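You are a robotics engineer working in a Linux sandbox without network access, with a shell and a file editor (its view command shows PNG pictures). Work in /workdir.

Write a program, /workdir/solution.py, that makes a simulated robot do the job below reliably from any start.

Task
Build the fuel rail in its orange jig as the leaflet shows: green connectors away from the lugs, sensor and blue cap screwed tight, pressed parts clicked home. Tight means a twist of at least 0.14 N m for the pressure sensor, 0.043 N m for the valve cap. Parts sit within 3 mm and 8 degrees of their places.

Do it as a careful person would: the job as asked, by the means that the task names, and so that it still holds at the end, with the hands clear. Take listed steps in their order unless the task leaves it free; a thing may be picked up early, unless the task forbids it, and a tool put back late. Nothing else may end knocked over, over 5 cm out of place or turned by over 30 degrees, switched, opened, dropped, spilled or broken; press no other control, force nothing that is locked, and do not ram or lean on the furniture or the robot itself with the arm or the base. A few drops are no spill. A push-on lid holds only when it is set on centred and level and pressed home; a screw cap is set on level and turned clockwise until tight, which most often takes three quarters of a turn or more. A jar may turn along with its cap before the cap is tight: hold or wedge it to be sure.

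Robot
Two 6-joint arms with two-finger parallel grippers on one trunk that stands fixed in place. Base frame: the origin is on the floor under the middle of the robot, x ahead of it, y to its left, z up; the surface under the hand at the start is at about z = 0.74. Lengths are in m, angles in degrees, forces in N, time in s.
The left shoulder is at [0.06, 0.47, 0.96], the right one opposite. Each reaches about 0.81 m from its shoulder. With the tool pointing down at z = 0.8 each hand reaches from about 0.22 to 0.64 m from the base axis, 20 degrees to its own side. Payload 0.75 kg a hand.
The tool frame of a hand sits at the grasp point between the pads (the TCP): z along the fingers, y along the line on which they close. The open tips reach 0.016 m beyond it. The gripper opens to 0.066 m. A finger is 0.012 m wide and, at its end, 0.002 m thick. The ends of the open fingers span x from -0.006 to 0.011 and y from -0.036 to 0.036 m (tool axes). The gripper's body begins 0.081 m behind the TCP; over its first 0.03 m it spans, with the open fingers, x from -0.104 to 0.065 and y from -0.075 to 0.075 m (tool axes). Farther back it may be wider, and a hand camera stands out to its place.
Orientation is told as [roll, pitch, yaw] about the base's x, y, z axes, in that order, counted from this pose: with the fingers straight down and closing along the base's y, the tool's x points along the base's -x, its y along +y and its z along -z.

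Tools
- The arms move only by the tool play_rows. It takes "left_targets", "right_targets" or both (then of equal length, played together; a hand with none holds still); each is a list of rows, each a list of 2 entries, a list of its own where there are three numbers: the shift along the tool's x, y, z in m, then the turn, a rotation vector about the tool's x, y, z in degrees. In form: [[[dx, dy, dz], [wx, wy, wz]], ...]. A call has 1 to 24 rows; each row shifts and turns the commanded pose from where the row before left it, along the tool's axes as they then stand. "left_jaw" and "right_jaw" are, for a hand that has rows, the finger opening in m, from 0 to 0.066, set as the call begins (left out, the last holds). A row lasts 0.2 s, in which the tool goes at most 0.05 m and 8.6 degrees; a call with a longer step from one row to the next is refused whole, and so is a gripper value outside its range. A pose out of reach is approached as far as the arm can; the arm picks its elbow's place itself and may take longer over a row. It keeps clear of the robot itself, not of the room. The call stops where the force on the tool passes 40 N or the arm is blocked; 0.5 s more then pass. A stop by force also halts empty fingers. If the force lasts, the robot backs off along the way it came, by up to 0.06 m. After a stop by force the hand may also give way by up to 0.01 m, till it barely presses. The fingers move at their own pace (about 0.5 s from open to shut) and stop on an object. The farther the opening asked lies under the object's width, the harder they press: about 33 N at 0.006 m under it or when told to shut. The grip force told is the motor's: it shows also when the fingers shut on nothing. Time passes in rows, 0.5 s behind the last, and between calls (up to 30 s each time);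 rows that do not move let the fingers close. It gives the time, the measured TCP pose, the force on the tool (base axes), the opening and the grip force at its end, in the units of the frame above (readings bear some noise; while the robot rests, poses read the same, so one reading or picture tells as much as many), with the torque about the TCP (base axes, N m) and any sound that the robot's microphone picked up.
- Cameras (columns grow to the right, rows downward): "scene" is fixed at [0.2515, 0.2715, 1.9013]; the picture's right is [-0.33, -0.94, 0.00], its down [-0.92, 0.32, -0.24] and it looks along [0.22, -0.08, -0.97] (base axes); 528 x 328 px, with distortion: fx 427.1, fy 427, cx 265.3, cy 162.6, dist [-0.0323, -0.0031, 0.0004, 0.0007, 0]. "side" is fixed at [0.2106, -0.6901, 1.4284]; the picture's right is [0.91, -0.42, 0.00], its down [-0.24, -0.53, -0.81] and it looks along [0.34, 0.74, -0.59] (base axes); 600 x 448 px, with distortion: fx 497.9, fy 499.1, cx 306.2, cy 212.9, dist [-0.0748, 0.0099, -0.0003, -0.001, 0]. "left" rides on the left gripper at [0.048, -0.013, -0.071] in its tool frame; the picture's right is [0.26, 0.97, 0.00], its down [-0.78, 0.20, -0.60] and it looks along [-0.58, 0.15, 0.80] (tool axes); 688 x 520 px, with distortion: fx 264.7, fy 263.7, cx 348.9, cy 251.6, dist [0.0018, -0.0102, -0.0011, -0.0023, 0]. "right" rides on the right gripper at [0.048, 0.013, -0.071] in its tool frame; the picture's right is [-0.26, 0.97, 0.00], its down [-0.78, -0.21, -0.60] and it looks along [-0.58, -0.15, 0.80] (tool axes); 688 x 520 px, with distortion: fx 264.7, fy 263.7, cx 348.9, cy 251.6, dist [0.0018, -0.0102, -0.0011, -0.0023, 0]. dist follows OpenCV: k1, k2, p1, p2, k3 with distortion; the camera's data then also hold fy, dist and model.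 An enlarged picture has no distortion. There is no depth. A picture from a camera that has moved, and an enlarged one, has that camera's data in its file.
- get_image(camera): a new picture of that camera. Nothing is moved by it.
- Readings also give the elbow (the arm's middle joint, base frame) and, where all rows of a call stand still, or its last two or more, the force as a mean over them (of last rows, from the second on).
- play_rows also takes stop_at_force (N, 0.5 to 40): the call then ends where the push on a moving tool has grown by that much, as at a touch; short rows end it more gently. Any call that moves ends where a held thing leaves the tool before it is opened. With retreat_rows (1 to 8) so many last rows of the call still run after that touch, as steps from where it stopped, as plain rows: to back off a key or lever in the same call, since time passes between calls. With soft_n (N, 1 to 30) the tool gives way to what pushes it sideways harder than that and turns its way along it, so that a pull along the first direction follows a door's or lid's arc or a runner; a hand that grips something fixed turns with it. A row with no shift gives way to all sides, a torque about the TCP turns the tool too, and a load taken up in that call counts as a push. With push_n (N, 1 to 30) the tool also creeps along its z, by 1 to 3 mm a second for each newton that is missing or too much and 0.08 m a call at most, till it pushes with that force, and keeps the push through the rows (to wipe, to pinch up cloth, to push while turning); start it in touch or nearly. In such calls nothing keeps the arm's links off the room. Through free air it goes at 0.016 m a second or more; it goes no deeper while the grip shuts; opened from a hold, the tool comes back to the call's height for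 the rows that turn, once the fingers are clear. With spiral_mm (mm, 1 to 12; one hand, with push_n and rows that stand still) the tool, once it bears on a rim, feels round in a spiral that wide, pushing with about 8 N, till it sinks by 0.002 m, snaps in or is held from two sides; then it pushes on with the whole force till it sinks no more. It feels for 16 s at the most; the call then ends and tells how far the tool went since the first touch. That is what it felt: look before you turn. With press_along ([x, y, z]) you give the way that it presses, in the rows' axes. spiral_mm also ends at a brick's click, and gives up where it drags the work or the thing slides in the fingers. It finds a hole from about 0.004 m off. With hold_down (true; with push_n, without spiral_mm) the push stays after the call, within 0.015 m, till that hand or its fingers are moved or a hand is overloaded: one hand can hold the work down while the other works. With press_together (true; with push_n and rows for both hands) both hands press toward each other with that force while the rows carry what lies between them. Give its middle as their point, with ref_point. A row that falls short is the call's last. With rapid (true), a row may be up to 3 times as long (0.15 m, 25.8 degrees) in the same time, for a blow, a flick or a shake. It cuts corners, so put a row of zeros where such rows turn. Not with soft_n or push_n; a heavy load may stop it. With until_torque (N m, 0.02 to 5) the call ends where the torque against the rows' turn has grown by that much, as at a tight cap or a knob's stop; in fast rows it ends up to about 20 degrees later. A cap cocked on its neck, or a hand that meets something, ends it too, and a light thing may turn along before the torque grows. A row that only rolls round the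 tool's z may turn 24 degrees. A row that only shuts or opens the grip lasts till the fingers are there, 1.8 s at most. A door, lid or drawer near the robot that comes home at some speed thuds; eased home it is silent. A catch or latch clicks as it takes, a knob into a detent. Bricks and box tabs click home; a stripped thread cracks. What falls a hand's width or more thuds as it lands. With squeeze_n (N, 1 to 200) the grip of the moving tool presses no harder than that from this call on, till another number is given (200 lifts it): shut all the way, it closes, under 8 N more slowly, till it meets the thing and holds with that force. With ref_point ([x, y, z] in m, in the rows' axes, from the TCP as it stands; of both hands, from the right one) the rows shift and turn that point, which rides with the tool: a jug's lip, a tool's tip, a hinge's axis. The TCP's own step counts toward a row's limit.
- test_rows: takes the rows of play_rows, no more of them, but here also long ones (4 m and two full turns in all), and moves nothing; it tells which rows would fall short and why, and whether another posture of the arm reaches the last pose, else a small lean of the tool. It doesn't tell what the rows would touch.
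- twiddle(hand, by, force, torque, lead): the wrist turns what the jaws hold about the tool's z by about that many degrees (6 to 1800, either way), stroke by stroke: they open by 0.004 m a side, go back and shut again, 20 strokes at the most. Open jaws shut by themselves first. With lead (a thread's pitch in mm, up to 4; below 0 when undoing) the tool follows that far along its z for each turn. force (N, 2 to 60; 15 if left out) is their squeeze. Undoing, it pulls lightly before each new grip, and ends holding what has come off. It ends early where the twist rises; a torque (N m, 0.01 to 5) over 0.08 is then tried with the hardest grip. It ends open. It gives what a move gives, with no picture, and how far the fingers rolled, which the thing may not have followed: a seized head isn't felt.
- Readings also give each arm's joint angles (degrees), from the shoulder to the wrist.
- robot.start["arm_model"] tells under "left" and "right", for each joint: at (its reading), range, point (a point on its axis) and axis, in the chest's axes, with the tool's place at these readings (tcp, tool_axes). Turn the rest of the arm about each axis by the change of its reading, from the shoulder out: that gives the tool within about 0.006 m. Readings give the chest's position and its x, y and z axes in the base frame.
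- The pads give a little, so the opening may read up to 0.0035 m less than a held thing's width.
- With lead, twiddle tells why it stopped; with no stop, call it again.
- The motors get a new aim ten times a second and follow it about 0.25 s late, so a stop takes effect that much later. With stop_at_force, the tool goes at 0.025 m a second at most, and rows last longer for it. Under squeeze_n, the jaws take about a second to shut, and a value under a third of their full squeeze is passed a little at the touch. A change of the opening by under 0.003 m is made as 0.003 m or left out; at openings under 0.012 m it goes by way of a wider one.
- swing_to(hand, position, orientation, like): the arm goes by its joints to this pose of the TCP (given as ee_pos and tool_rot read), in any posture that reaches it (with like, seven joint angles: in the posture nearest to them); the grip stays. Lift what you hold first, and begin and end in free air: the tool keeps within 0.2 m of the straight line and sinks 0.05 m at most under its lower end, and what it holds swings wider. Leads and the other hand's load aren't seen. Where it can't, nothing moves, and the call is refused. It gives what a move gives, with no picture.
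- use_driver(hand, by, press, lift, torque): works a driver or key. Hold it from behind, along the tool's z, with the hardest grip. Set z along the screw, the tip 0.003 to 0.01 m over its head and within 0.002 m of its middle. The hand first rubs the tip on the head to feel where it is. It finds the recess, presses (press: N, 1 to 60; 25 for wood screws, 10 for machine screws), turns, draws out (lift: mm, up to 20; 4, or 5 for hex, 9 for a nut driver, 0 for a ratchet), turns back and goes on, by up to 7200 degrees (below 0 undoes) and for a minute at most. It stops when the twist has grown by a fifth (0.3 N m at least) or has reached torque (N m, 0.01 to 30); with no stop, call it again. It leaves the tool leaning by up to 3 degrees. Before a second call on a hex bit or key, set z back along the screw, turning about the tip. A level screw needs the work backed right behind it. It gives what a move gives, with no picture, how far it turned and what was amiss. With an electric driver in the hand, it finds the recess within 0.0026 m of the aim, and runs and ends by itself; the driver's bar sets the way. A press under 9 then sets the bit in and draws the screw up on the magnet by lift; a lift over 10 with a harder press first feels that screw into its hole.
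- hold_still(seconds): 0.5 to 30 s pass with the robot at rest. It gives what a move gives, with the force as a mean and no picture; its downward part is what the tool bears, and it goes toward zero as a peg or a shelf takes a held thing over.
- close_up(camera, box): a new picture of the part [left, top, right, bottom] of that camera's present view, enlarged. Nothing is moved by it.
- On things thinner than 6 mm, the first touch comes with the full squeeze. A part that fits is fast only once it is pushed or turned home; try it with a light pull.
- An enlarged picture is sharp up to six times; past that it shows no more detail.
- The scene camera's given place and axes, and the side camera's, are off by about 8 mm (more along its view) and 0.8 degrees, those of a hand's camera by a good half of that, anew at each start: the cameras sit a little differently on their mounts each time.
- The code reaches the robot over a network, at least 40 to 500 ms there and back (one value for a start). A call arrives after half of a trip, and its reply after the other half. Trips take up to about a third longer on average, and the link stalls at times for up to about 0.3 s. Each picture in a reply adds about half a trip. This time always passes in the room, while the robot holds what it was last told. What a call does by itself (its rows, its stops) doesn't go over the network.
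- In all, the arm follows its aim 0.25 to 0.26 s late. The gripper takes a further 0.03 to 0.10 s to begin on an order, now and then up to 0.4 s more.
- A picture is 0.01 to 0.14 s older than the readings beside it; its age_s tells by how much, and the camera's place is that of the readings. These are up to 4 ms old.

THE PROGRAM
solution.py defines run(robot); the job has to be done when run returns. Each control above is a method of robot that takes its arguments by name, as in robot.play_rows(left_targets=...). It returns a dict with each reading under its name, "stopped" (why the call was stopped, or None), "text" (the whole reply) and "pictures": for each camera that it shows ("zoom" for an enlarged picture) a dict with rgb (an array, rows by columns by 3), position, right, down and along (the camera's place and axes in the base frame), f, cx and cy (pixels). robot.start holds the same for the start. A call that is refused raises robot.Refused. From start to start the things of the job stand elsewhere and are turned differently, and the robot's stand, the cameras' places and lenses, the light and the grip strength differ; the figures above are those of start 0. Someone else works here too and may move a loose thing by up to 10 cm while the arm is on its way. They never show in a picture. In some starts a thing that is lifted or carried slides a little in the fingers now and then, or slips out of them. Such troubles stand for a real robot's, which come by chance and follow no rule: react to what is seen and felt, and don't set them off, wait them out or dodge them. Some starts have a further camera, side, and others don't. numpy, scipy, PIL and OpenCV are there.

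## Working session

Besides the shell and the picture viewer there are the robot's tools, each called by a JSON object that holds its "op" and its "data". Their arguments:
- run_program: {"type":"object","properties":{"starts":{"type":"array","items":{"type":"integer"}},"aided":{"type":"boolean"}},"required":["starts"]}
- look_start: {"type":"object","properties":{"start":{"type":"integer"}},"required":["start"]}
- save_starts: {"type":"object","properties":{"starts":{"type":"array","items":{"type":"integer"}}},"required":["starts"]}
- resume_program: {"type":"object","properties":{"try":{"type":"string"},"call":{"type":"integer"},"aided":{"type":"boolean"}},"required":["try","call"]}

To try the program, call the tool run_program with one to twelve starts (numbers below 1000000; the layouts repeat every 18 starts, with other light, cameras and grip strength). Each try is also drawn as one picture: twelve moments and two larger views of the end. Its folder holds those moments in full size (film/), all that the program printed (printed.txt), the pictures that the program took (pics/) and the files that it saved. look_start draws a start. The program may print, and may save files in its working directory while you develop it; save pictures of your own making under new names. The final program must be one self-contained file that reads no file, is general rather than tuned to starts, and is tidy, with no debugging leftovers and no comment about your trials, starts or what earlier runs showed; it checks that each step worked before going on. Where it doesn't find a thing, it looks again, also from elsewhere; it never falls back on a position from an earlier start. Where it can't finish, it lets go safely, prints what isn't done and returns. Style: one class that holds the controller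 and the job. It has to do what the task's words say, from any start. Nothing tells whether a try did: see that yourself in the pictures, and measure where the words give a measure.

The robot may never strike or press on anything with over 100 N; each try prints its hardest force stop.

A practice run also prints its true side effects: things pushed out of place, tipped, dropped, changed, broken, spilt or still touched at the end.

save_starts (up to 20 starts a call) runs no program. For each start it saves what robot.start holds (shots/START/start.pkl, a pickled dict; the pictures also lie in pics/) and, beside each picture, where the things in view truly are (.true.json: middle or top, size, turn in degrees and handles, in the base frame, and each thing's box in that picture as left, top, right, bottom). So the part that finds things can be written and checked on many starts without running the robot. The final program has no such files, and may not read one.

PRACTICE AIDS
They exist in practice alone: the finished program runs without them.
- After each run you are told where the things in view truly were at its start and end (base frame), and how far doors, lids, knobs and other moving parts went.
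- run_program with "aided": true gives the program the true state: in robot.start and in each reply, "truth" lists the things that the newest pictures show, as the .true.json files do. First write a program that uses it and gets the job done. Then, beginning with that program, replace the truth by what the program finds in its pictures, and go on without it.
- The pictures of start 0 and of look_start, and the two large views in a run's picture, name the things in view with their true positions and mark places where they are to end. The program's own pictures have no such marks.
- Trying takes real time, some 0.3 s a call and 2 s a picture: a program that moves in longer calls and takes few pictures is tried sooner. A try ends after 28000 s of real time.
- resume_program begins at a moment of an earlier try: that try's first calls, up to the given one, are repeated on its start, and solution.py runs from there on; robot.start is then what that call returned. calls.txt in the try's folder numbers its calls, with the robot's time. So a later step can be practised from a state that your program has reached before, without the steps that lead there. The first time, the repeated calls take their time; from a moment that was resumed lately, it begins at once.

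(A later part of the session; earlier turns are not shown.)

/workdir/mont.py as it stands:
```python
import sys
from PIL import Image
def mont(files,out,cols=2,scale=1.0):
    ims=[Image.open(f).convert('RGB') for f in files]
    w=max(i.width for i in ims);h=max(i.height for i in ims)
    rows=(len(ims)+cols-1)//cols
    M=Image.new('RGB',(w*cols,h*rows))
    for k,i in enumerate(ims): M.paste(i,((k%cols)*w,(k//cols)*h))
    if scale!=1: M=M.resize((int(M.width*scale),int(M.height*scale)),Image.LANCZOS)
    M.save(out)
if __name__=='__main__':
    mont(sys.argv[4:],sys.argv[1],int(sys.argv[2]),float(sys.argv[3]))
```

```bash
cd /workdir && python3 mont.py tmp/m.png 3 0.7 runs/039_start5/f0479_55.jpg runs/039_start5/f0479_56.jpg runs/039_start5/f0492_57.jpg runs/039_start5/f0492_58.jpg runs/039_start5/f0132_2.jpg runs/039_start5/f0327_32.jpg; for s in 0 9 12 10; do echo == $s; grep -n "STEP bush \[93" -A45 runs/039_start$s/log.txt | cut -c1-200 | grep -v "follow rail" | awk '/STEP injector/{exit} {print}' | head -40; done
```

```text
== 0
110:#430 t=1016 cpu=91 STEP bush [93. 26.]
111-#430 t=1016 cpu=92   cant [-0.3  0.1  0.9] 20.0
112-#430 t=1016 cpu=92 take bush [394.4  96.3   9.2] tilt 91
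113-#433 t=1028 cpu=93   follow bush f0433_43.jpg merit 0.82 [-0.6  0.2  0.3] [ 1.  -0.   0.4]
114-#436 t=1034 cpu=93   close_on right w 9.8 end 1 lean 100 open 8.6 [2.1 1.9] q [18. 52. 64. -0. 56. 17.]
115-#437 t=1036 cpu=93 meeting cost 9.1 fitting 7.7
116-#441 t=1047 cpu=93   follow bush f0441_44.jpg merit 0.78 [-0.6  0.2  1. ] [0.4 0.2 0.4]
117-#444 t=1053 cpu=93   close_on left w 17.8 end 0 lean 20 open 16.6 [-1.1  0.3] q [42. 44. 78. 52. 65. 75.]
118-#446 t=1058 cpu=93 handed [True, False] [16.6, 18.6]
119-#449 t=1067 cpu=93   follow bush f0449_45.jpg merit 0.42 [-0.   0.1  0.4] [ 0.4 -0.4  0.3]
120-#449 t=1067 cpu=94   follow bush f0449_46.jpg merit 0.32 [-1.2  3.9  0.6] [20.9  6.4  6.1]
121-#449 t=1067 cpu=94   follow bush f0449_47.jpg merit 0.23 [-0.2  0.4  0.4] [1.8 0.1 0.4]
122-#449 t=1067 cpu=94   follow bush f0449_48.jpg merit 0.11 [-1.5  7.6 -1.5] [20.4  5.2  8.8]
123-#449 t=1067 cpu=94   follow bush f0449_49.jpg merit 0.45 [ 2.4 -2.3 -5. ] [-8.4 -2.3 -2.6]
124-#451 t=1085 cpu=107   follow bush f0451_50.jpg merit 0.78 [ 0.2 -0.3  0.5] [ 0.2 -0.6  0.1]
125-#455 t=1093 cpu=107 put down True [  37.7 -155.6    0.3]
126-#455 t=1093 cpu=109 take bush [  37.7 -155.6    0.3] tilt 0
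127-#457 t=1098 cpu=109   follow bush f0457_51.jpg merit 0.86 [-1.   0.5  0.1] [-0.  0.  0.]
128-#460 t=1105 cpu=109   close_on left w 17.8 end 0 lean 20 open 16.6 [-0.2 -0.8] q [ 52.  35.  99.  15.  28. -38.]
129-#463 t=1112 cpu=110   follow bush f0463_52.jpg merit 0.59 [ 0.2 -0.4  0. ] [ 0.2 -0.1  0.1]
131-#472 t=1126 cpu=110   push left at [-0.6 -0.5  3.9] 3:0.1 3:-0.9 5:-0.9 no click [ 0.2  1.  -1. ] open 16.6 q [44. 62. 39. -2. 59. 59.]
133-#475 t=1130 cpu=110   follow bush f0475_55.jpg merit 0.77 [-3.1  0.7  2.1] [ -3.6 -20.    0.3]
134-#475 t=1130 cpu=110   inspect (array([0.7, 0. , 2.8]), array([20.3, -0. ]))
135-   #495 play_rows: stopped in row 4 (left hand): the force on the tool passed its limit at 40 N (the readings are from after the stop); the commanded pose is now the measured one
136-#497 t=1166 cpu=110   push left at [-7.1  2.5  0.7] 3:1.2 5:1.4 7:1.2 9:1.1 12:0.7 15:0.6 18:0.7 21:0.6 24:0.6 27:1.0 30:0.9 33:1.1 36:1.3 no click [-6.1  5.3  1.4] open 65.9 q [ 42.  54.  57.  18
138-#499 t=1168 cpu=111   follow bush f0499_57.jpg merit 0.75 [0.4 0.5 0.3] [-2.5  0.1 -0.2]
139-#499 t=1168 cpu=111   inspect (array([1. , 0. , 3.2]), array([20.8, -0. ]))
140-   #512 play_rows: heard: snap
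141-#513 t=1191 cpu=111   push left at [-6.1  2.3  1.8] 3:2.0 5:2.0 7:2.0 9:1.9 12:1.8 15:1.7 18:1.3 21:0.9 24:-1.4 CLICK [-4.2  1.4 -1. ] open 65.9 q [ 46.  53.  57.   6.  44. 156.]
143-#515 t=1192 cpu=111   follow bush f0515_59.jpg merit 0.76 [ 2.6 -1.3 -1.5] [ 6.9 20.6  5.1]
144-#515 t=1192 cpu=111   inspect (array([-0.2,  0.1,  1. ]), array([ 1.8, -0. ]))
145-#515 t=1192 cpu=111 checkpoint bush DONE
== 9
138:#490 t=973 cpu=108 STEP bush [93. 26.]
139-#490 t=973 cpu=109   cant [-0.3  0.   0.9] 20.0
140-#490 t=973 cpu=109 SHOVE bush [286.6 208.5  10. ] room inf
141-#497 t=1000 cpu=115 LOST bush
142-#497 t=1000 cpu=115 survey [317.87 202.53   0.  ] 73.76017805117361
143-#503 t=1005 cpu=115 views 4
144-#503 t=1005 cpu=116 surveyed; missing [] rss 467 140
145-#503 t=1005 cpu=116 shoved (array([293.2, 218.9,   9.5]), 'room 9.8')
146-#503 t=1005 cpu=116 take bush [293.2 218.9   9.5] tilt 93
147-#505 t=1010 cpu=116   follow bush f0505_42.jpg merit 0.82 [-0.2 -0.2  0.6] [-1.6 -2.1 -1.1]
148-#508 t=1015 cpu=116   close_on right w 17.8 end 0 lean -55 open 16.3 [-1.8  0.1] q [ 18.  68.  40.  19.  38. -55.]
149-#511 t=1028 cpu=122   follow bush f0511_43.jpg merit 0.82 [0.3 0.  0.4] [ 0.1 -0.1  0.4]
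150-#515 t=1034 cpu=122 put down True [  72.5 -197.     8.9]
151-#515 t=1034 cpu=122 take bush [  72.5 -197.     8.9] tilt 90
152-#517 t=1037 cpu=123   follow bush f0517_44.jpg merit 0.63 [-1.2 -0.4  0.5] [-3.1  4.   0.6]
153-#520 t=1042 cpu=123   close_on right w 9.8 end 1 lean -90 open 8.3 [ 1.4 -1.2] q [ 62.  56.  59.   5.  66. -68.]
154-#521 t=1044 cpu=123 meeting cost 6.7 fitting 5.3
155-#526 t=1057 cpu=124   follow bush f0526_45.jpg merit 0.82 [-0.6 -0.1  0.2] [-0.1  4.6  0.2]
156-#529 t=1062 cpu=124   close_on left w 17.8 end 0 lean 10 open 16.3 [-1.1  0.9] q [ 49.  36.  88.  45.  30. 100.]
157-#531 t=1066 cpu=124 handed [True, False] [16.3, 18.4]
158-#534 t=1074 cpu=124   follow bush f0534_46.jpg merit 0.44 [-0.1  0.2 -0.1] [0.5 0.2 0.2]
159-#534 t=1074 cpu=124   follow bush f0534_47.jpg merit 0.35 [-1.1  4.3 -0.7] [20.4  6.6  6.6]
160-#534 t=1074 cpu=124   follow bush f0534_48.jpg merit 0.26 [-1.   1.3  1.9] [4.2 1.1 1.4]
161-#534 t=1074 cpu=124   follow bush f0534_49.jpg merit 0.06 [-2.1  5.5  1.7] [12.3  3.   6.1]
162-#534 t=1074 cpu=124   follow bush f0534_50.jpg merit 0.13 [ 1.5 -0.4 -2.1] [-3.1 -1.5 -2.5]
163-#536 t=1092 cpu=138   follow bush f0536_51.jpg merit 0.86 [-0.1  0.1 -0.1] [ 0.4  0.3 -0. ]
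164-#540 t=1098 cpu=138 put down True [  50.2 -193.3    0.3]
165-#540 t=1098 cpu=140 take bush [  50.2 -193.3    0.3] tilt 0
166-#542 t=1104 cpu=140   follow bush f0542_52.jpg merit 0.86 [0.3 0.5 0.1] [-0. -0. -0.]
167-#545 t=1109 cpu=140   close_on left w 17.8 end 0 lean 10 open 16.5 [1. 0.] q [ 60.  37.  93.   1.  39. -18.]
168-#548 t=1115 cpu=141   follow bush f0548_53.jpg merit 0.35 [ 0.3 -0.2 -0.4] [-1.6  0.  -0.5]
169-#548 t=1115 cpu=141   follow bush f0548_54.jpg merit 0.29 [-0.3  2.8 -1.3] [17.1  6.   5.4]
170-#548 t=1115 cpu=141   follow bush f0548_55.jpg merit 0.51 [ 0.7  1.3 -1. ] [10.8  1.7  2.9]
171-#548 t=1115 cpu=141   follow bush f0548_56.jpg merit 0.08 [ 0.1  0.1 -0.3] [1.3 0.3 0.7]
172-#548 t=1115 cpu=141   follow bush f0548_57.jpg merit 0.54 [ 1.8 -2.4 -2.9] [-12.4  -3.6  -3.5]
173-#550 t=1134 cpu=155   follow bush f0550_58.jpg merit 0.58 [ 0.2 -0.   0.2] [ 0.1 -0.3  0.2]
174-#554 t=1140 cpu=156 put down True [  83.4 -264.1    0.3]
175-#554 t=1140 cpu=157 take bush [  83.4 -264.1    0.3] tilt 0
176-#556 t=1146 cpu=158   follow bush f0556_59.jpg merit 0.27 [-2.2 11.2  0. ] [0.  0.  0.1]
177-#556 t=1146 cpu=158 LOST bush
== 12
148:#510 t=1072 cpu=114 STEP bush [93. 26.]
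149-#510 t=1072 cpu=115 take bush [334.4 135.4   9.2] tilt 92
150-#512 t=1078 cpu=115   follow bush f0512_45.jpg merit 0.79 [-0.2  0.3  0.6] [-0.4 -2.3 -1.7]
151-#515 t=1083 cpu=115   close_on right w 9.8 end 1 lean -90 open 8.8 [-0.1 -0.6] q [  7.  49.  71.  -8.  57. -72.]
152-#518 t=1096 cpu=121   follow bush f0518_46.jpg merit 0.84 [ 0.7 -0.1  1.2] [ 0.8 -2.1 -2. ]
153-#522 t=1103 cpu=121 put down True [ -93.2 -156.7    9.2]
154-#522 t=1103 cpu=121 take bush [ -93.2 -156.7    9.2] tilt 90
155-#526 t=1116 cpu=122   follow bush f0526_47.jpg merit 0.80 [0.6 1.5 0.1] [ 0.1 -3.3 -0.4]
156-#529 t=1122 cpu=122   close_on left w 9.8 end 1 lean 90 open 8.5 [1.8 1.9] q [ 61.  50.  69.   4.  60. -13.]
157-#530 t=1124 cpu=122 meeting cost 3.0 fitting 1.6
158-#534 t=1133 cpu=123   follow bush f0534_48.jpg merit 0.81 [0.2 1.1 0.3] [-0.9  2.3 -0.1]
159-#537 t=1138 cpu=123   close_on right w 17.8 end 0 lean 0 open 16.5 [-0.4  0.9] q [33. 52. 57. 50. 72. 71.]
160-#539 t=1142 cpu=123 handed [False, True] [18.5, 16.5]
161-#542 t=1152 cpu=123   follow bush f0542_49.jpg merit 0.42 [0.1 0.2 0.6] [ 0.1 -0.2 -0. ]
162-#542 t=1152 cpu=123   follow bush f0542_50.jpg merit 0.21 [0.1 1.  1. ] [ 7.9 -0.3  0.3]
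163-#542 t=1152 cpu=123   follow bush f0542_51.jpg merit 0.60 [-0.2  1.   1.1] [ 3.1  0.1 -0.2]
164-#544 t=1169 cpu=136   follow bush f0544_52.jpg merit 0.60 [-0.1  0.1 -0.1] [ 0.5 -0.2 -0. ]
165-#548 t=1176 cpu=136 put down True [  59.5 -191.4    0.3]
166-#548 t=1176 cpu=137 take bush [  59.5 -191.4    0.3] tilt 0
167-#550 t=1180 cpu=138   follow bush f0550_53.jpg merit 0.32 [-7.1 10.8  0.1] [-0.  -0.2  7.1]
168-#550 t=1180 cpu=138 LOST bush
169-#550 t=1180 cpu=138 survey [  59.46 -191.41    0.  ] 73.76017805117361
170-#556 t=1185 cpu=138 views 4
171-#556 t=1185 cpu=139 surveyed; missing [] rss 465 142
172-#556 t=1185 cpu=139 take bush [  56.9 -190.7    8.3] tilt 91
173-#560 t=1200 cpu=140   follow bush f0560_54.jpg merit 0.81 [0.1 0.3 0.5] [0.6 0.3 0.3]
174-#563 t=1205 cpu=140   close_on left w 9.8 end 1 lean 90 open 8.8 [0.4 1.5] q [71. 57. 61. -1. 32. 92.]
175-#564 t=1207 cpu=140 meeting cost 2.6 fitting 1.0
176-#568 t=1218 cpu=140   follow bush f0568_55.jpg merit 0.72 [-1.   1.3  0. ] [-0.7 -0.3  1.2]
177-#571 t=1224 cpu=140   close_on right w 17.8 end 0 lean 0 open 16.5 [0.4 0. ] q [31. 54. 50. 47. 79. 64.]
178-#573 t=1228 cpu=141 handed [False, True] [15.8, 16.5]
179-#576 t=1238 cpu=141   follow bush f0576_56.jpg merit 0.36 [-0.  -0.2  0.2] [ 0.8 -0.2 -0. ]
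180-#576 t=1238 cpu=141   follow bush f0576_57.jpg merit 0.24 [0.2 0.3 0.3] [ 3.9 -0.   0.1]
181-#576 t=1238 cpu=141   follow bush f0576_58.jpg merit 0.59 [-0.2  0.8  1. ] [ 2.3  0.1 -0.2]
182-#578 t=1254 cpu=153   follow bush f0578_59.jpg merit 0.60 [-0.1  0.1  0. ] [ 0.6 -0.6 -0.1]
183-#582 t=1261 cpu=153 put down True [  76.8 -175.8    0.3]
184-#582 t=1261 cpu=155 take bush [  76.8 -175.8    0.3] tilt 0
185-#584 t=1265 cpu=155   follow bush f0584_60.jpg merit 0.30 [-2.3 11.  -0. ] [0.1 0.  1.9]
186-#584 t=1265 cpu=155 LOST bush
187-#584 t=1265 cpu=155 survey [  76.79 -175.77    0.  ] 73.76017805117361
== 10
133:#519 t=1026 cpu=117 STEP bush [93. 26.]
134-#519 t=1026 cpu=118 take bush [-23.7  91.1   9.4] tilt 92
135-#521 t=1029 cpu=118   follow bush f0521_46.jpg merit 0.72 [-0.4  0.3  0.5] [ 0.8 -0.3  0.9]
136-#524 t=1036 cpu=118   close_on right w 9.8 end 1 lean -100 open 8.6 [1.1 1. ] q [18. 62. 52. 36. 60. 13.]
137-#527 t=1047 cpu=124   follow bush f0527_47.jpg merit 0.63 [ 0.4 -0.1 -0.8] [0.6 0.2 1.8]
138-#531 t=1054 cpu=124 put down True [-169.8 -233.2    9.2]
139-#531 t=1054 cpu=125 take bush [-169.8 -233.2    9.2] tilt 90
140-#535 t=1066 cpu=125   follow bush f0535_48.jpg merit 0.78 [ 1.7 -1.8 -0.2] [ 0.4 -0.5 -0.5]
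141-#538 t=1072 cpu=126   close_on left w 9.8 end 1 lean -90 open 8.6 [-0.5 -0.1] q [66. 54. 62.  0. 66. 70.]
142-#539 t=1074 cpu=126 meeting cost 2.4 fitting 0.9
143-#543 t=1084 cpu=126   follow bush f0543_49.jpg merit 0.80 [ 0.4 -1.1 -0.9] [ 0.6 -0.  -0.4]
144-#546 t=1089 cpu=126   close_on right w 17.8 end 0 lean 0 open 16.5 [0.2 0.2] q [ 56.  35.  86. -26.  25.  19.]
145-#548 t=1094 cpu=126 handed [False, True] [18.5, 16.5]
146-#551 t=1102 cpu=127   follow bush f0551_50.jpg merit 0.54 [-0.   0.6  0.6] [ 3.1 -0.2 -0. ]
147-#551 t=1102 cpu=127   follow bush f0551_51.jpg merit 0.27 [-0.6  2.2 -0.9] [23.2  1.9 -1.8]
148-#551 t=1102 cpu=127   follow bush f0551_52.jpg merit 0.70 [-0.3  1.2  1.8] [ 3.  -0.3 -1.1]
149-#553 t=1118 cpu=139   follow bush f0553_53.jpg merit 0.69 [-0.   0.3  0.1] [ 1.4 -0.1 -0.3]
150-#557 t=1124 cpu=139 put down True [  -3.6 -183.8    0.3]
151-#557 t=1124 cpu=140 take bush [  -3.6 -183.8    0.3] tilt 0
152-#559 t=1128 cpu=141   follow bush f0559_54.jpg merit 0.34 [-8.3  9.4 -0. ] [ 0.  -0.  -0.9]
153-#559 t=1128 cpu=141 LOST bush
154-#559 t=1128 cpu=141 survey [  -3.65 -183.76    0.  ] 73.76017805117361
155-#565 t=1132 cpu=141 views 4
156-#565 t=1132 cpu=142 surveyed; missing [] rss 474 143
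157-#565 t=1132 cpu=142 take bush [  -8.8 -181.9    5.9] tilt 91
158-#567 t=1137 cpu=143   follow bush f0567_55.jpg merit 0.76 [ 0.6 -0.3  1.5] [ 0.2  0.1 -0.4]
159-#570 t=1142 cpu=143   close_on right w 17.8 end 0 lean 90 open 16.5 [-1.2 -1.2] q [ 46.  32. 107.  -2.  43.  23.]
160-#573 t=1152 cpu=149   follow bush f0573_56.jpg merit 0.81 [ 0.2 -0.1  2. ] [ 0.1  0.3 -0.3]
161-#577 t=1158 cpu=149 put down True [-160.9 -254.6    9.2]
162-#577 t=1158 cpu=149 take bush [-160.9 -254.6    9.2] tilt 90
163-#582 t=1172 cpu=150   follow bush f0582_57.jpg merit 0.79 [-0.9 -4.1  0. ] [-1.1  0.5  0.3]
164-#585 t=1177 cpu=150   close_on left w 9.8 end 1 lean -90 open 8.6 [1.4 1.5] q [ 69.  54.  60.   1.  69. -48.]
165-#586 t=1179 cpu=150 meeting cost 2.2 fitting 0.7
166-#591 t=1194 cpu=150   follow bush f0591_58.jpg merit 0.63 [ 1.4 -1.3  1.5] [-2.1 -0.5  1.5]
167-#594 t=1199 cpu=150   close_on right w 17.8 end 0 lean 0 open 16.5 [1.5 1.4] q [ 45.  52.  55.  36.  58. -48.]
168-#596 t=1203 cpu=150 handed [False, True] [18.5, 16.5]
169-#599 t=1212 cpu=151   follow bush f0599_59.jpg merit 0.64 [-0.1  0.2  0.1] [ 5.2 -0.4 -0.2]
171-#601 t=1214 cpu=151   follow bush f0601_61.jpg merit 0.61 [-0.  -0.1  0.3] [-1.1  0.  -0. ]
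173-   #616 play_rows: heard: snap
174-#617 t=1234 cpu=151   push right at [-0.6  0.  10. ] 3:7.2 3:5.2 3:2.5 3:2.7 5:2.6 7:2.4 9:2.0 12:1.9 15:2.0 18:1.5 CLICK [-0.1 -0.7  1.2] open 16.5 q [20. 45. 71.  2. 69. 18.]
```

View /workdir/tmp/m.png

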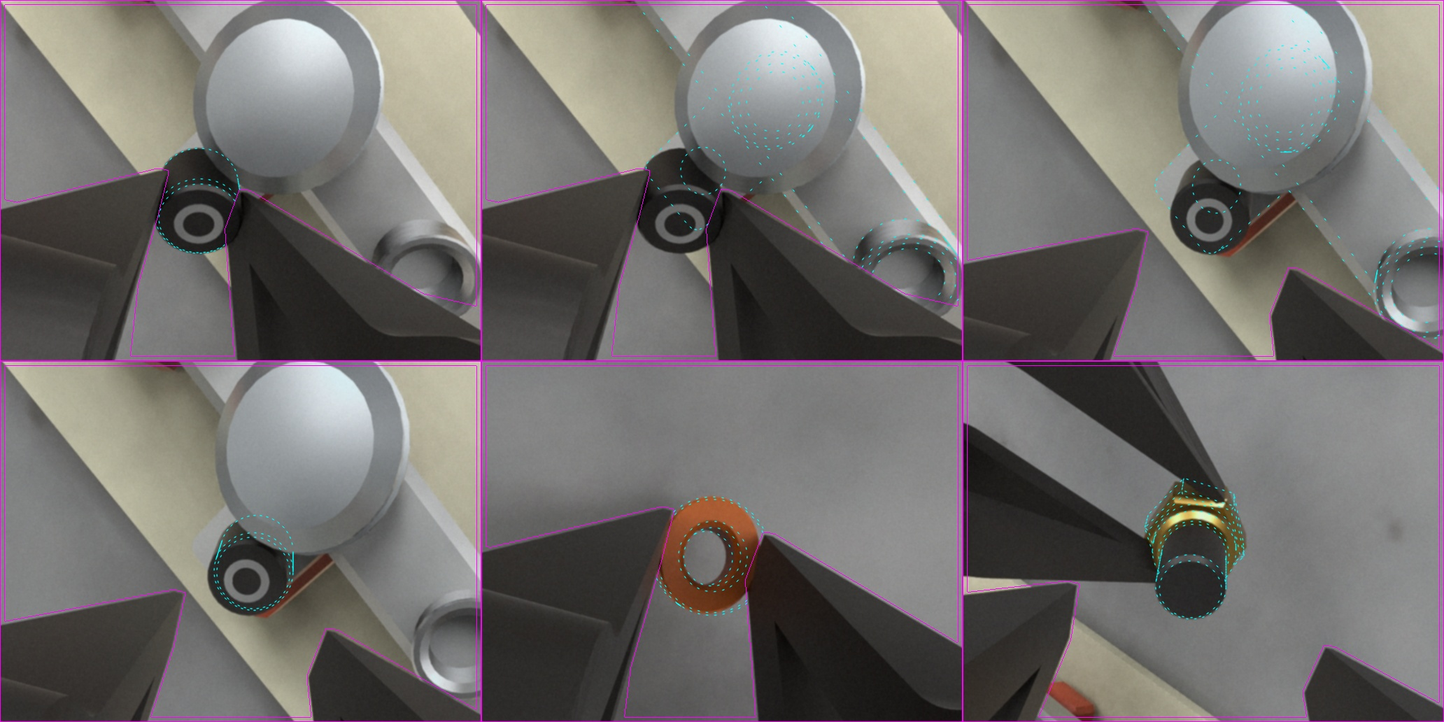

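```bash
cd /workdir && awk '/STEP injector/{p=1} p' runs/039_start0/log.txt | cut -c1-200 | awk '/STEP ring/{p=1} p' | head -150
```

```text
#726 t=1659 cpu=146 STEP ring [-139.5    0. ]
#726 t=1659 cpu=147 take ring [-532.9  -86.5    0.2] tilt 0
#729 t=1670 cpu=148   follow ring f0729_90.jpg merit 0.81 [-0.1  0.   0.1] [0.  0.1 0. ]
#732 t=1676 cpu=148   close_on left w 21.0 end 0 lean 0 open 17.3 [-0.5  0.4] q [-24.  30. 110.  -2.  40.  18.]
#735 t=1683 cpu=148   follow ring f0735_91.jpg merit 0.43 [-0.3  1.2 -4.3] [ 1.1 -2.9 -0.4]
#735 t=1683 cpu=148   follow ring f0735_92.jpg merit 0.18 [-0.  -0.1  0.1] [ 4.8  0.4 -0.3]
#735 t=1683 cpu=148   follow ring f0735_93.jpg merit 0.39 [-0.3 -0.3 -2.6] [8.1 4.6 1.1]
#735 t=1683 cpu=149   follow ring f0735_94.jpg merit 0.11 [0.  0.2 0.3] [ 0.5 -0.1  0.2]
#735 t=1683 cpu=149   follow ring f0735_95.jpg merit 0.42 [-0.4 -1.  -3.4] [-13.9   1.5   4.1]
#737 t=1695 cpu=155   follow ring f0737_96.jpg merit 0.43 [-0.1  1.1 -4.2] [ 0.8 -3.2 -0.4]
#737 t=1695 cpu=155   follow ring f0737_97.jpg merit 0.43 [-0.1  1.8 -4.2] [28.  -6.5  2.4]
#737 t=1695 cpu=156   follow ring f0737_98.jpg merit 0.40 [-0.3 -0.  -2.8] [6.8 4.2 1.7]
#737 t=1695 cpu=156   follow ring f0737_99.jpg merit 0.12 [0.1 0.2 0.2] [ 0.9 -0.2  0.3]
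#737 t=1695 cpu=156   follow ring f0737_100.jpg merit 0.37 [-0.5 -0.4 -3.5] [-20.5   2.6   5.1]
#741 t=1703 cpu=156 LOST ring
#741 t=1703 cpu=156 survey [  11.36 -219.14    0.  ] 71.52443057161611
#747 t=1709 cpu=156 views 4
#747 t=1709 cpu=157 surveyed; missing [] rss 470 156
#747 t=1709 cpu=157 put down True [  12.9 -217.7   -0.1]
#747 t=1709 cpu=158 take ring [-168.2 -146.5   -0.2] tilt 0
#749 t=1715 cpu=158   follow ring f0749_101.jpg merit 0.83 [-0.2  0.3  0.1] [0.1 0.  0. ]
#752 t=1722 cpu=159   close_on left w 21.0 end 0 lean 0 open 18.2 [-0.1 -0.1] q [ 35.  27. 117.  -1.  36.  16.]
#755 t=1728 cpu=159   follow ring f0755_102.jpg merit 0.49 [-0.6  0.4 -1.8] [ 1.2 -2.   0. ]
#755 t=1728 cpu=159   follow ring f0755_103.jpg merit 0.17 [ 0.  -0.2  0.6] [ 2.8  1.5 -0.7]
#755 t=1728 cpu=159   follow ring f0755_104.jpg merit 0.47 [-0.4 -0.7 -0.4] [8.  5.6 0.3]
#755 t=1728 cpu=159   follow ring f0755_105.jpg merit 0.11 [-0.   0.1  0.1] [-0.1  0.  -0.1]
#755 t=1728 cpu=159   follow ring f0755_106.jpg merit 0.45 [-0.2 -0.9 -1.5] [-13.3  -1.5   5.2]
#755 t=1728 cpu=159   follow injector f0755_107.jpg merit 0.80 [-0.4  0.2  0. ] [ 0.1 -0.  -0.9]
#773 t=1756 cpu=160   push left at [ 0.5  0.9 26.8] 3:24.3 3:21.8 3:19.8 3:16.8 3:12.5 3:11.2 3:8.9 3:6.9 3:4.1 3:2.2 3:0.3 3:-1.8 no click [-0.3  0.8 -1.7] open 19.5 q [28. 37. 73. -3. 72. 40.]
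#776 t=1759 cpu=160   follow injector f0776_108.jpg merit 0.68 [-0.4  0.2  0.1] [ 0.  -0.  -0.9]
#776 t=1759 cpu=160   follow ring f0776_109.jpg merit 0.80 [0.2 0.4 0.4] [-0.2 -0.1 -5.5]
#776 t=1759 cpu=160   inspect (array([0.2, 0.4, 0.4]), array([0.2, 0. ]))
#776 t=1759 cpu=160 checkpoint ring DONE
#776 t=1759 cpu=160 STEP ring [-46.5   0. ]
#776 t=1759 cpu=161 take ring [-280.5  -98.2    0.4] tilt 0
#778 t=1765 cpu=161   follow ring f0778_110.jpg merit 0.82 [-0.2  0.   0. ] [0.1 0.  0. ]
#781 t=1771 cpu=161   close_on left w 21.0 end 0 lean 0 open 18.2 [ 0.4 -1.3] q [ 15.  27. 118.  -1.  35.  11.]
#784 t=1778 cpu=161   follow ring f0784_111.jpg merit 0.43 [-0.1  0.4 -1.3] [ 0.1 -0.8  0. ]
#784 t=1778 cpu=162   follow ring f0784_112.jpg merit 0.14 [-0.4  1.2  1.7] [-8.8 -2.9  0.5]
#784 t=1778 cpu=162   follow ring f0784_113.jpg merit 0.36 [-0.1 -0.1  0.5] [4.3 1.7 0.5]
#784 t=1778 cpu=162   follow ring f0784_114.jpg merit 0.12 [-0.1  0.5  0.8] [-5.2 -1.3 -0.1]
#784 t=1778 cpu=162   follow ring f0784_115.jpg merit 0.43 [-0.5  0.1 -0.7] [-15.4  -2.5   3.8]
#786 t=1790 cpu=170   follow ring f0786_116.jpg merit 0.41 [ 0.3  0.4 -1.4] [-0.3 -0.5 -0. ]
#786 t=1790 cpu=170   follow ring f0786_117.jpg merit 0.13 [0.6 1.  1.1] [-4.3  2.4  0.3]
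#786 t=1790 cpu=170   follow ring f0786_118.jpg merit 0.36 [-0.1  0.7 -1.2] [10.1 -1.4  1.8]
#786 t=1790 cpu=170   follow ring f0786_119.jpg merit 0.10 [ 0.1 -0.   0.1] [ 0.4 -0.5  0.5]
#786 t=1790 cpu=170   follow ring f0786_120.jpg merit 0.40 [-0.4  0.5 -0.8] [-10.7   8.3   3.1]
#790 t=1799 cpu=170 LOST ring
#790 t=1799 cpu=170 survey [  50.96 -171.73    0.  ] 71.52443057161611
#796 t=1805 cpu=171 views 4
#796 t=1805 cpu=172 surveyed; missing [] rss 470 147
#796 t=1805 cpu=172 put down True [  52.8 -170.7   -0.2]
#796 t=1805 cpu=172 take ring [  12.9 -217.7   -0.1] tilt 0
#798 t=1811 cpu=173   follow ring f0798_121.jpg merit 0.82 [-0.1 -0.   0. ] [ 0. -0. -0.]
#801 t=1818 cpu=173   close_on left w 21.0 end 0 lean 0 open 17.3 [-0.1 -0.7] q [60. 37. 96. -2. 47. 12.]
#804 t=1824 cpu=173   follow ring f0804_122.jpg merit 0.45 [ 0.  -0.3 -1.5] [ 0.1 -0.6  0. ]
#804 t=1824 cpu=174   follow ring f0804_123.jpg merit 0.41 [-0.4  0.2 -2.5] [27.6  5.2  1.7]
#804 t=1824 cpu=174   follow ring f0804_124.jpg merit 0.40 [-0.3 -0.7 -0.7] [5.6 6.1 1.8]
#804 t=1824 cpu=174   follow ring f0804_125.jpg merit 0.11 [-0.  -0.1  0.2] [-0.1 -0.1  0.3]
#804 t=1824 cpu=174   follow ring f0804_126.jpg merit 0.38 [-0.3 -1.1 -1.7] [-12.   -1.4   4.4]
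#804 t=1824 cpu=174   follow injector f0804_127.jpg merit 0.75 [-0.1  0.1  0. ] [0.1 0.1 0.2]
#815 t=1842 cpu=174   push left at [-0.3 -0.5 26.5] 3:23.4 3:20.4 3:19.7 5:19.7 7:19.0 no click [-0.2 -0.1 19. ] open 17.0 q [37. 46. 53. -2. 82. 49.]
#818 t=1846 cpu=175   follow injector f0818_128.jpg merit 0.51 [0.2 0.2 0. ] [ 0.  -0.1  0.1]
#818 t=1846 cpu=175   follow ring f0818_129.jpg merit 0.67 [  0.3  -0.5 -17.1] [-0.5  0.1  2.7]
#818 t=1846 cpu=175   inspect (array([ 0.3, -0.6,  1.9]), array([0.5, 0. ]))
#818 t=1846 cpu=175 checkpoint ring DONE
#818 t=1846 cpu=175 STEP ring [46.5  0. ]
#818 t=1846 cpu=175 take ring [-400.6 -200.5    0.1] tilt 0
#820 t=1852 cpu=176   follow ring f0820_130.jpg merit 0.80 [-0.5 -0.6  0. ] [-0.   0.1  0.1]
#823 t=1859 cpu=176   close_on left w 21.0 end 0 lean 10 open 17.9 [-1.  -0.3] q [  1.  15. 142. -24.  26. 123.]
#827 t=1869 cpu=176   follow ring f0827_131.jpg merit 0.55 [ 0.8  1.5 -2.3] [-0.8 -2.5  0.6]
#827 t=1869 cpu=176   follow ring f0827_132.jpg merit 0.23 [ 1.7  2.  -4.9] [  8.9 -14.7   4. ]
#827 t=1869 cpu=176   follow ring f0827_133.jpg merit 0.41 [-0.6 -0.3 -1.1] [-2.1  2.9 -0.1]
#827 t=1869 cpu=176   follow ring f0827_134.jpg merit 0.11 [0.  0.  0.1] [-0.5  0.6 -0.1]
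#827 t=1869 cpu=177   follow ring f0827_135.jpg merit 0.44 [ 0.5  0.8 -3.8] [ 9.7 -6.2  7.7]
#827 t=1869 cpu=177   follow injector f0827_136.jpg merit 0.76 [-0.  0. -0.] [ 0.1  0.1 -0.4]
#829 t=1872 cpu=177   follow ring f0829_137.jpg merit 0.53 [ 0.1  0.2 -0.2] [-0.1 -0.4  0.1]
#829 t=1872 cpu=177   follow ring f0829_138.jpg merit 0.39 [ 1.5  1.5 -0.1] [ 18.3 -19.3  -0.3]
#829 t=1872 cpu=177   follow ring f0829_139.jpg merit 0.37 [-1.6 -3.  -0.1] [-0.1  1.  -0.6]
#829 t=1872 cpu=177   follow ring f0829_140.jpg merit 0.12 [0.7 0.6 2.1] [-2.4  2.8 -0.3]
#829 t=1872 cpu=178   follow ring f0829_141.jpg merit 0.46 [-1.2 -0.8 -3.6] [-2.4  2.4  0.8]
#829 t=1872 cpu=178   follow injector f0829_142.jpg merit 0.75 [-0.   0.4  0. ] [ 0.1  0.2 -0.3]
#846 t=1900 cpu=178   push left at [-0.6 -0.5 20. ] 3:13.6 3:10.8 3:10.5 5:10.1 7:9.5 no click [0.  0.7 9.2] open 19.5 q [45. 55. 38. -4. 79. -4.]
#849 t=1903 cpu=178   follow injector f0849_143.jpg merit 0.64 [-0.3 -0.   0. ] [ 0.   0.1 -0.3]
#849 t=1903 cpu=178   follow ring f0849_144.jpg merit 0.76 [ 0.2  0.1 -8.8] [-0.4 -0.   2.5]
#849 t=1903 cpu=178   inspect (array([0.2, 0.1, 0.8]), array([ 0.4, -0. ]))
#849 t=1903 cpu=178 checkpoint ring DONE
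#849 t=1903 cpu=178 STEP ring [139.5   0. ]
#849 t=1903 cpu=179 take ring [  52.8 -170.7   -0.2] tilt 0
#853 t=1917 cpu=179   follow ring f0853_145.jpg merit 0.82 [-0.6  0.4  0.1] [0. 0. 0.]
#856 t=1924 cpu=179   close_on right w 21.0 end 0 lean 20 open 17.6 [0.8 1.5] q [61. 49. 74.  2. 39.  0.]
#859 t=1930 cpu=180   follow ring f0859_146.jpg merit 0.46 [-1.3  1.9 -1.9] [-1.1  2.4 -0.8]
#859 t=1930 cpu=180   follow ring f0859_147.jpg merit 0.13 [0.2 0.1 4. ] [ -8.7 -10.6   1.1]
#859 t=1930 cpu=180   follow ring f0859_148.jpg merit 0.34 [-0.8  2.2 -5.9] [ 1.4 -4.1 -3.3]
#859 t=1930 cpu=180   follow ring f0859_149.jpg merit 0.10 [-0.7  1.4  1.8] [5.8 4.6 1.3]
#859 t=1930 cpu=180   follow ring f0859_150.jpg merit 0.41 [ 1.3 -0.8 -5.2] [-1.8 -6.1 -1.3]
#859 t=1930 cpu=180   follow injector f0859_151.jpg merit 0.78 [-0.  -0.   0.1] [-0.2 -0.2  0.4]
#861 t=1933 cpu=180   follow ring f0861_152.jpg merit 0.50 [-0.6  1.2 -1.2] [-0.1  1.5 -1. ]
#861 t=1933 cpu=181   follow ring f0861_153.jpg merit 0.39 [-3.4  2.7 -1.8] [11.2 15.5 -1.4]
#861 t=1933 cpu=181   follow ring f0861_154.jpg merit 0.37 [ 1.2  0.5 -5.6] [ 0.6 -6.  -3.7]
#861 t=1933 cpu=181   follow ring f0861_155.jpg merit 0.14 [-1.5  1.8  4.2] [5.7 3.6 2.4]
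#861 t=1933 cpu=181   follow ring f0861_156.jpg merit 0.46 [ 2.7 -2.3 -6.9] [-4.2 -5.2 -1.1]
#861 t=1933 cpu=181   follow injector f0861_157.jpg merit 0.78 [-0.3 -0.2  0.1] [-0.1 -0.1  0.3]
#871 t=1949 cpu=181   push right at [-0.6 -0.3 26.2] 3:26.2 5:23.0 5:20.7 5:20.5 7:18.5 7:16.8 7:16.0 no click [ 1.2  0.2 15. ] open 17.0 q [44. 47. 52. -0. 65. -4.]
#874 t=1953 cpu=181   follow injector f0874_158.jpg merit 0.82 [-0.3  0.3  0.2] [-0.3 -0.3  0.5]
#874 t=1953 cpu=182   follow ring f0874_159.jpg merit 0.03 [-0.  -0.   0.2] [-0. -0. -0.]
#874 t=1953 cpu=182   inspect None
#874 t=1953 cpu=182 LOST ring
#874 t=1953 cpu=182 survey [139.5   0.    0. ] 71.52443057161611
#882 t=1974 cpu=182 views 4
#882 t=1974 cpu=183 surveyed; missing [] rss 470 128
#882 t=1974 cpu=183 take ring [216.6 -90.6  10. ] tilt 91
#884 t=1979 cpu=183   follow ring f0884_160.jpg merit 0.80 [-0.4  0.6 -0.1] [0.2 0.1 0.3]
#887 t=1986 cpu=183   close_on right w 21.0 end 0 lean 100 open 17.6 [ 0.4 -0.5] q [44. 42. 86. -2. 45. 22.]
#888 t=1988 cpu=183 put down False None
#888 t=1988 cpu=184 put down False None
#888 t=1988 cpu=184 put down False None
#888 t=1988 cpu=184 put down False None
#888 t=1988 cpu=184 put down False None
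#888 t=1988 cpu=184 put down False None
#888 t=1988 cpu=184 put down False None
#888 t=1988 cpu=184 put down False None
#888 t=1988 cpu=184 put down False None
#888 t=1988 cpu=184 put down False None
#888 t=1988 cpu=184 put down False None
#888 t=1988 cpu=184 put down False None
#888 t=1988 cpu=185 put down False None
#888 t=1988 cpu=185 checkpoint ring FAILED
#888 t=1988 cpu=185 put down False None
#888 t=1988 cpu=185 put down False None
#888 t=1988 cpu=185 put down False None
```

```bash
cd /workdir && R=runs/039_start0; python3 mont.py tmp/m.png 3 0.7 $R/f0735_91.jpg $R/f0755_102.jpg $R/f0784_111.jpg $R/f0827_131.jpg $R/f0861_152.jpg $R/f0874_159.jpg;  awk '/STEP ring/{p=1} p' runs/039_start9/log.txt | cut -c1-200 | grep -v "follow ring" | head -70
```

```text
#803 t=1599 cpu=187 STEP ring [-139.5    0. ]
#803 t=1599 cpu=189 take ring [ -59.6 -164.9   -0.5] tilt 0
#809 t=1616 cpu=189   close_on left w 21.0 end 0 lean 0 open 17.5 [-1.   0.7] q [ 49.  33. 103.  -3.  42.  17.]
#812 t=1622 cpu=190   follow injector f0812_104.jpg merit 0.79 [-0.8 -0.3  0.1] [-0.  -0.2 -0.4]
#824 t=1638 cpu=190   push left at [-0.5  0.4 23.3] 3:20.7 3:15.5 3:11.3 3:7.9 3:5.2 3:0.0 3:-0.9 5:-1.4 7:-1.6 no click [-0.6  0.1 -0.9] open 19.6 q [28. 35. 77. -3. 67. 41.]
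#827 t=1640 cpu=191   follow injector f0827_105.jpg merit 0.69 [-0.7 -0.1  0.1] [-0.  -0.  -0.4]
#827 t=1640 cpu=191   inspect (array([0.1, 0. , 0.4]), array([0.1, 0. ]))
#827 t=1640 cpu=191 checkpoint ring DONE
#827 t=1640 cpu=191 STEP ring [-46.5   0. ]
#827 t=1640 cpu=192 take ring [-432.8 -131.     0.1] tilt 0
#832 t=1651 cpu=192   close_on left w 21.0 end 0 lean 0 open 17.7 [-2.  -1.8] q [-10.  22. 128.  -3.  29.   2.]
#835 t=1658 cpu=193   follow injector f0835_109.jpg merit 0.77 [-0.6  0.1  0.1] [-0.1 -0.1 -0.4]
#846 t=1672 cpu=193   push left at [ 0.7  0.  26.4] 3:20.9 3:21.1 5:19.5 5:16.6 5:8.8 5:5.7 5:-0.2 5:-2.1 no click [-0.3  0.8 -0.5] open 19.6 q [37. 47. 55. -3. 78. 35.]
#849 t=1674 cpu=193   follow injector f0849_110.jpg merit 0.69 [-0.6 -0.1  0.1] [-0.   0.  -0.5]
#849 t=1674 cpu=193   inspect (array([-0.2, -0.1,  0.2]), array([ 0.2, -0. ]))
#849 t=1674 cpu=193 checkpoint ring DONE
#849 t=1674 cpu=193 STEP ring [46.5  0. ]
#849 t=1674 cpu=194 take ring [-496.5  175.7   -0.1] tilt 0
#854 t=1686 cpu=194   close_on left w 21.0 end 0 lean 20 open 17.2 [0.7 0.6] q [-12.  58.  55.   3.  46. -17.]
#863 t=1710 cpu=201 put down True [ -35.2 -212.6   -0.2]
#863 t=1710 cpu=202 take ring [ -35.2 -212.6   -0.2] tilt 0
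#868 t=1718 cpu=202   close_on left w 21.0 end 0 lean 10 open 17.5 [-0.3 -0.2] q [ 53.  28. 116.  10.  28. -49.]
#871 t=1724 cpu=203   follow injector f0871_129.jpg merit 0.81 [-0.6  0.1  0.1] [-0.1  0.1  0. ]
#873 t=1726 cpu=204   follow injector f0873_135.jpg merit 0.77 [-0.8  0.3  0.1] [-0.2  0.2  0. ]
#883 t=1739 cpu=204   push left at [ 0.6 -0.7 23.6] 3:17.8 3:14.3 3:14.3 5:12.8 5:11.5 5:11.1 7:10.2 no click [ 1.6  0.7 10.3] open 19.6 q [45. 55. 38. -5. 78. -3.]
#886 t=1742 cpu=204   follow injector f0886_136.jpg merit 0.73 [-0.5  0.2  0.1] [0.1 0.3 0.1]
#886 t=1742 cpu=205   inspect (array([ 0.4,  1.1, 13.7]), array([ 0., -0.]))
#886 t=1742 cpu=205 take ring [ 46.9   1.1 115.7] tilt 0
#888 t=1744 cpu=205 LOST ring
#888 t=1744 cpu=205 survey [46.88  1.15  0.  ] 71.52443057161611
#894 t=1749 cpu=205 views 4
#894 t=1749 cpu=207 surveyed; missing ['ring'] rss 467 142
#894 t=1749 cpu=207 survey [46.88  1.15  0.  ] 171.5244305716161
#905 t=1766 cpu=207 views 6
#905 t=1766 cpu=210 surveyed; missing ['ring'] rss 467 142
#905 t=1766 cpu=210 take ring [-449.5  252.9   -0.1] tilt 0
#912 t=1786 cpu=210   close_on left w 21.0 end 0 lean 40 open 17.2 [5.5 2.5] q [ -7.  63.  52.   9.  24. -18.]
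#920 t=1808 cpu=217 LOST ring
#920 t=1808 cpu=217 survey [ 198.39 -251.4     0.  ] 71.52443057161611
#928 t=1821 cpu=217 views 4
#928 t=1821 cpu=218 surveyed; missing ['ring'] rss 467 139
#928 t=1821 cpu=218 put down True [ 197.9 -249.7   -0.3]
#928 t=1821 cpu=219 take ring [ 197.9 -249.7   -0.3] tilt 0
#935 t=1838 cpu=220   close_on left w 21.0 end 0 lean 10 open 17.7 [-0.2  2.4] q [72. 58. 52. -2. 58. -6.]
#944 t=1862 cpu=228 LOST ring
#944 t=1862 cpu=228 survey [ 164.17 -173.03    0.  ] 71.52443057161611
#952 t=1875 cpu=229 views 4
#952 t=1875 cpu=230 surveyed; missing ['ring'] rss 467 149
#952 t=1875 cpu=230 put down True [ 164.7 -173.7   -0.3]
#952 t=1875 cpu=230 take ring [ 164.7 -173.7   -0.3] tilt 0
#959 t=1893 cpu=231   close_on left w 21.0 end 0 lean 10 open 17.3 [ 0.9 -2. ] q [65. 59. 53. -3. 57.  2.]
#962 t=1898 cpu=232   follow injector f0962_162.jpg merit 0.53 [-0.6  0.5  0.1] [-0.   0.2  0.1]
#964 t=1900 cpu=233   follow injector f0964_168.jpg merit 0.51 [-0.9  0.1 -0. ] [ 0.   0.1 -0.1]
#975 t=1915 cpu=233   push left at [ 1.2  0.3 26.1] 3:21.6 3:21.3 5:20.8 7:15.2 7:14.3 no click [ 1.1  0.4 14.6] open 19.6 q [45. 54. 39. -5. 78. -3.]
#978 t=1918 cpu=233   follow injector f0978_169.jpg merit 0.57 [-0.5  0.3  0. ] [0.  0.2 0.1]
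#978 t=1918 cpu=234   inspect (array([-0.2, -0. , 14.4]), array([0.1, 0. ]))
#978 t=1918 cpu=234 take ring [ 46.3  -0.  116.4] tilt 0
#980 t=1921 cpu=234 LOST ring
#980 t=1921 cpu=234 survey [46.34 -0.05  0.  ] 71.52443057161611
#986 t=1925 cpu=234 views 4
#986 t=1925 cpu=235 surveyed; missing ['ring', 'ring'] rss 467 142
#986 t=1925 cpu=235 survey [46.34 -0.05  0.  ] 171.5244305716161
#995 t=1934 cpu=236 views 6
#995 t=1934 cpu=237 surveyed; missing ['ring', 'ring'] rss 467 142
#995 t=1934 cpu=237 survey None 2000.0
#1044 t=1991 cpu=240 views 32
#1044 t=1991 cpu=246 surveyed; missing ['ring', 'ring'] rss 502 142
#1044 t=1991 cpu=246 checkpoint survey
#1044 t=1991 cpu=246 survey None 2000.0
#1095 t=2061 cpu=249 views 32
```

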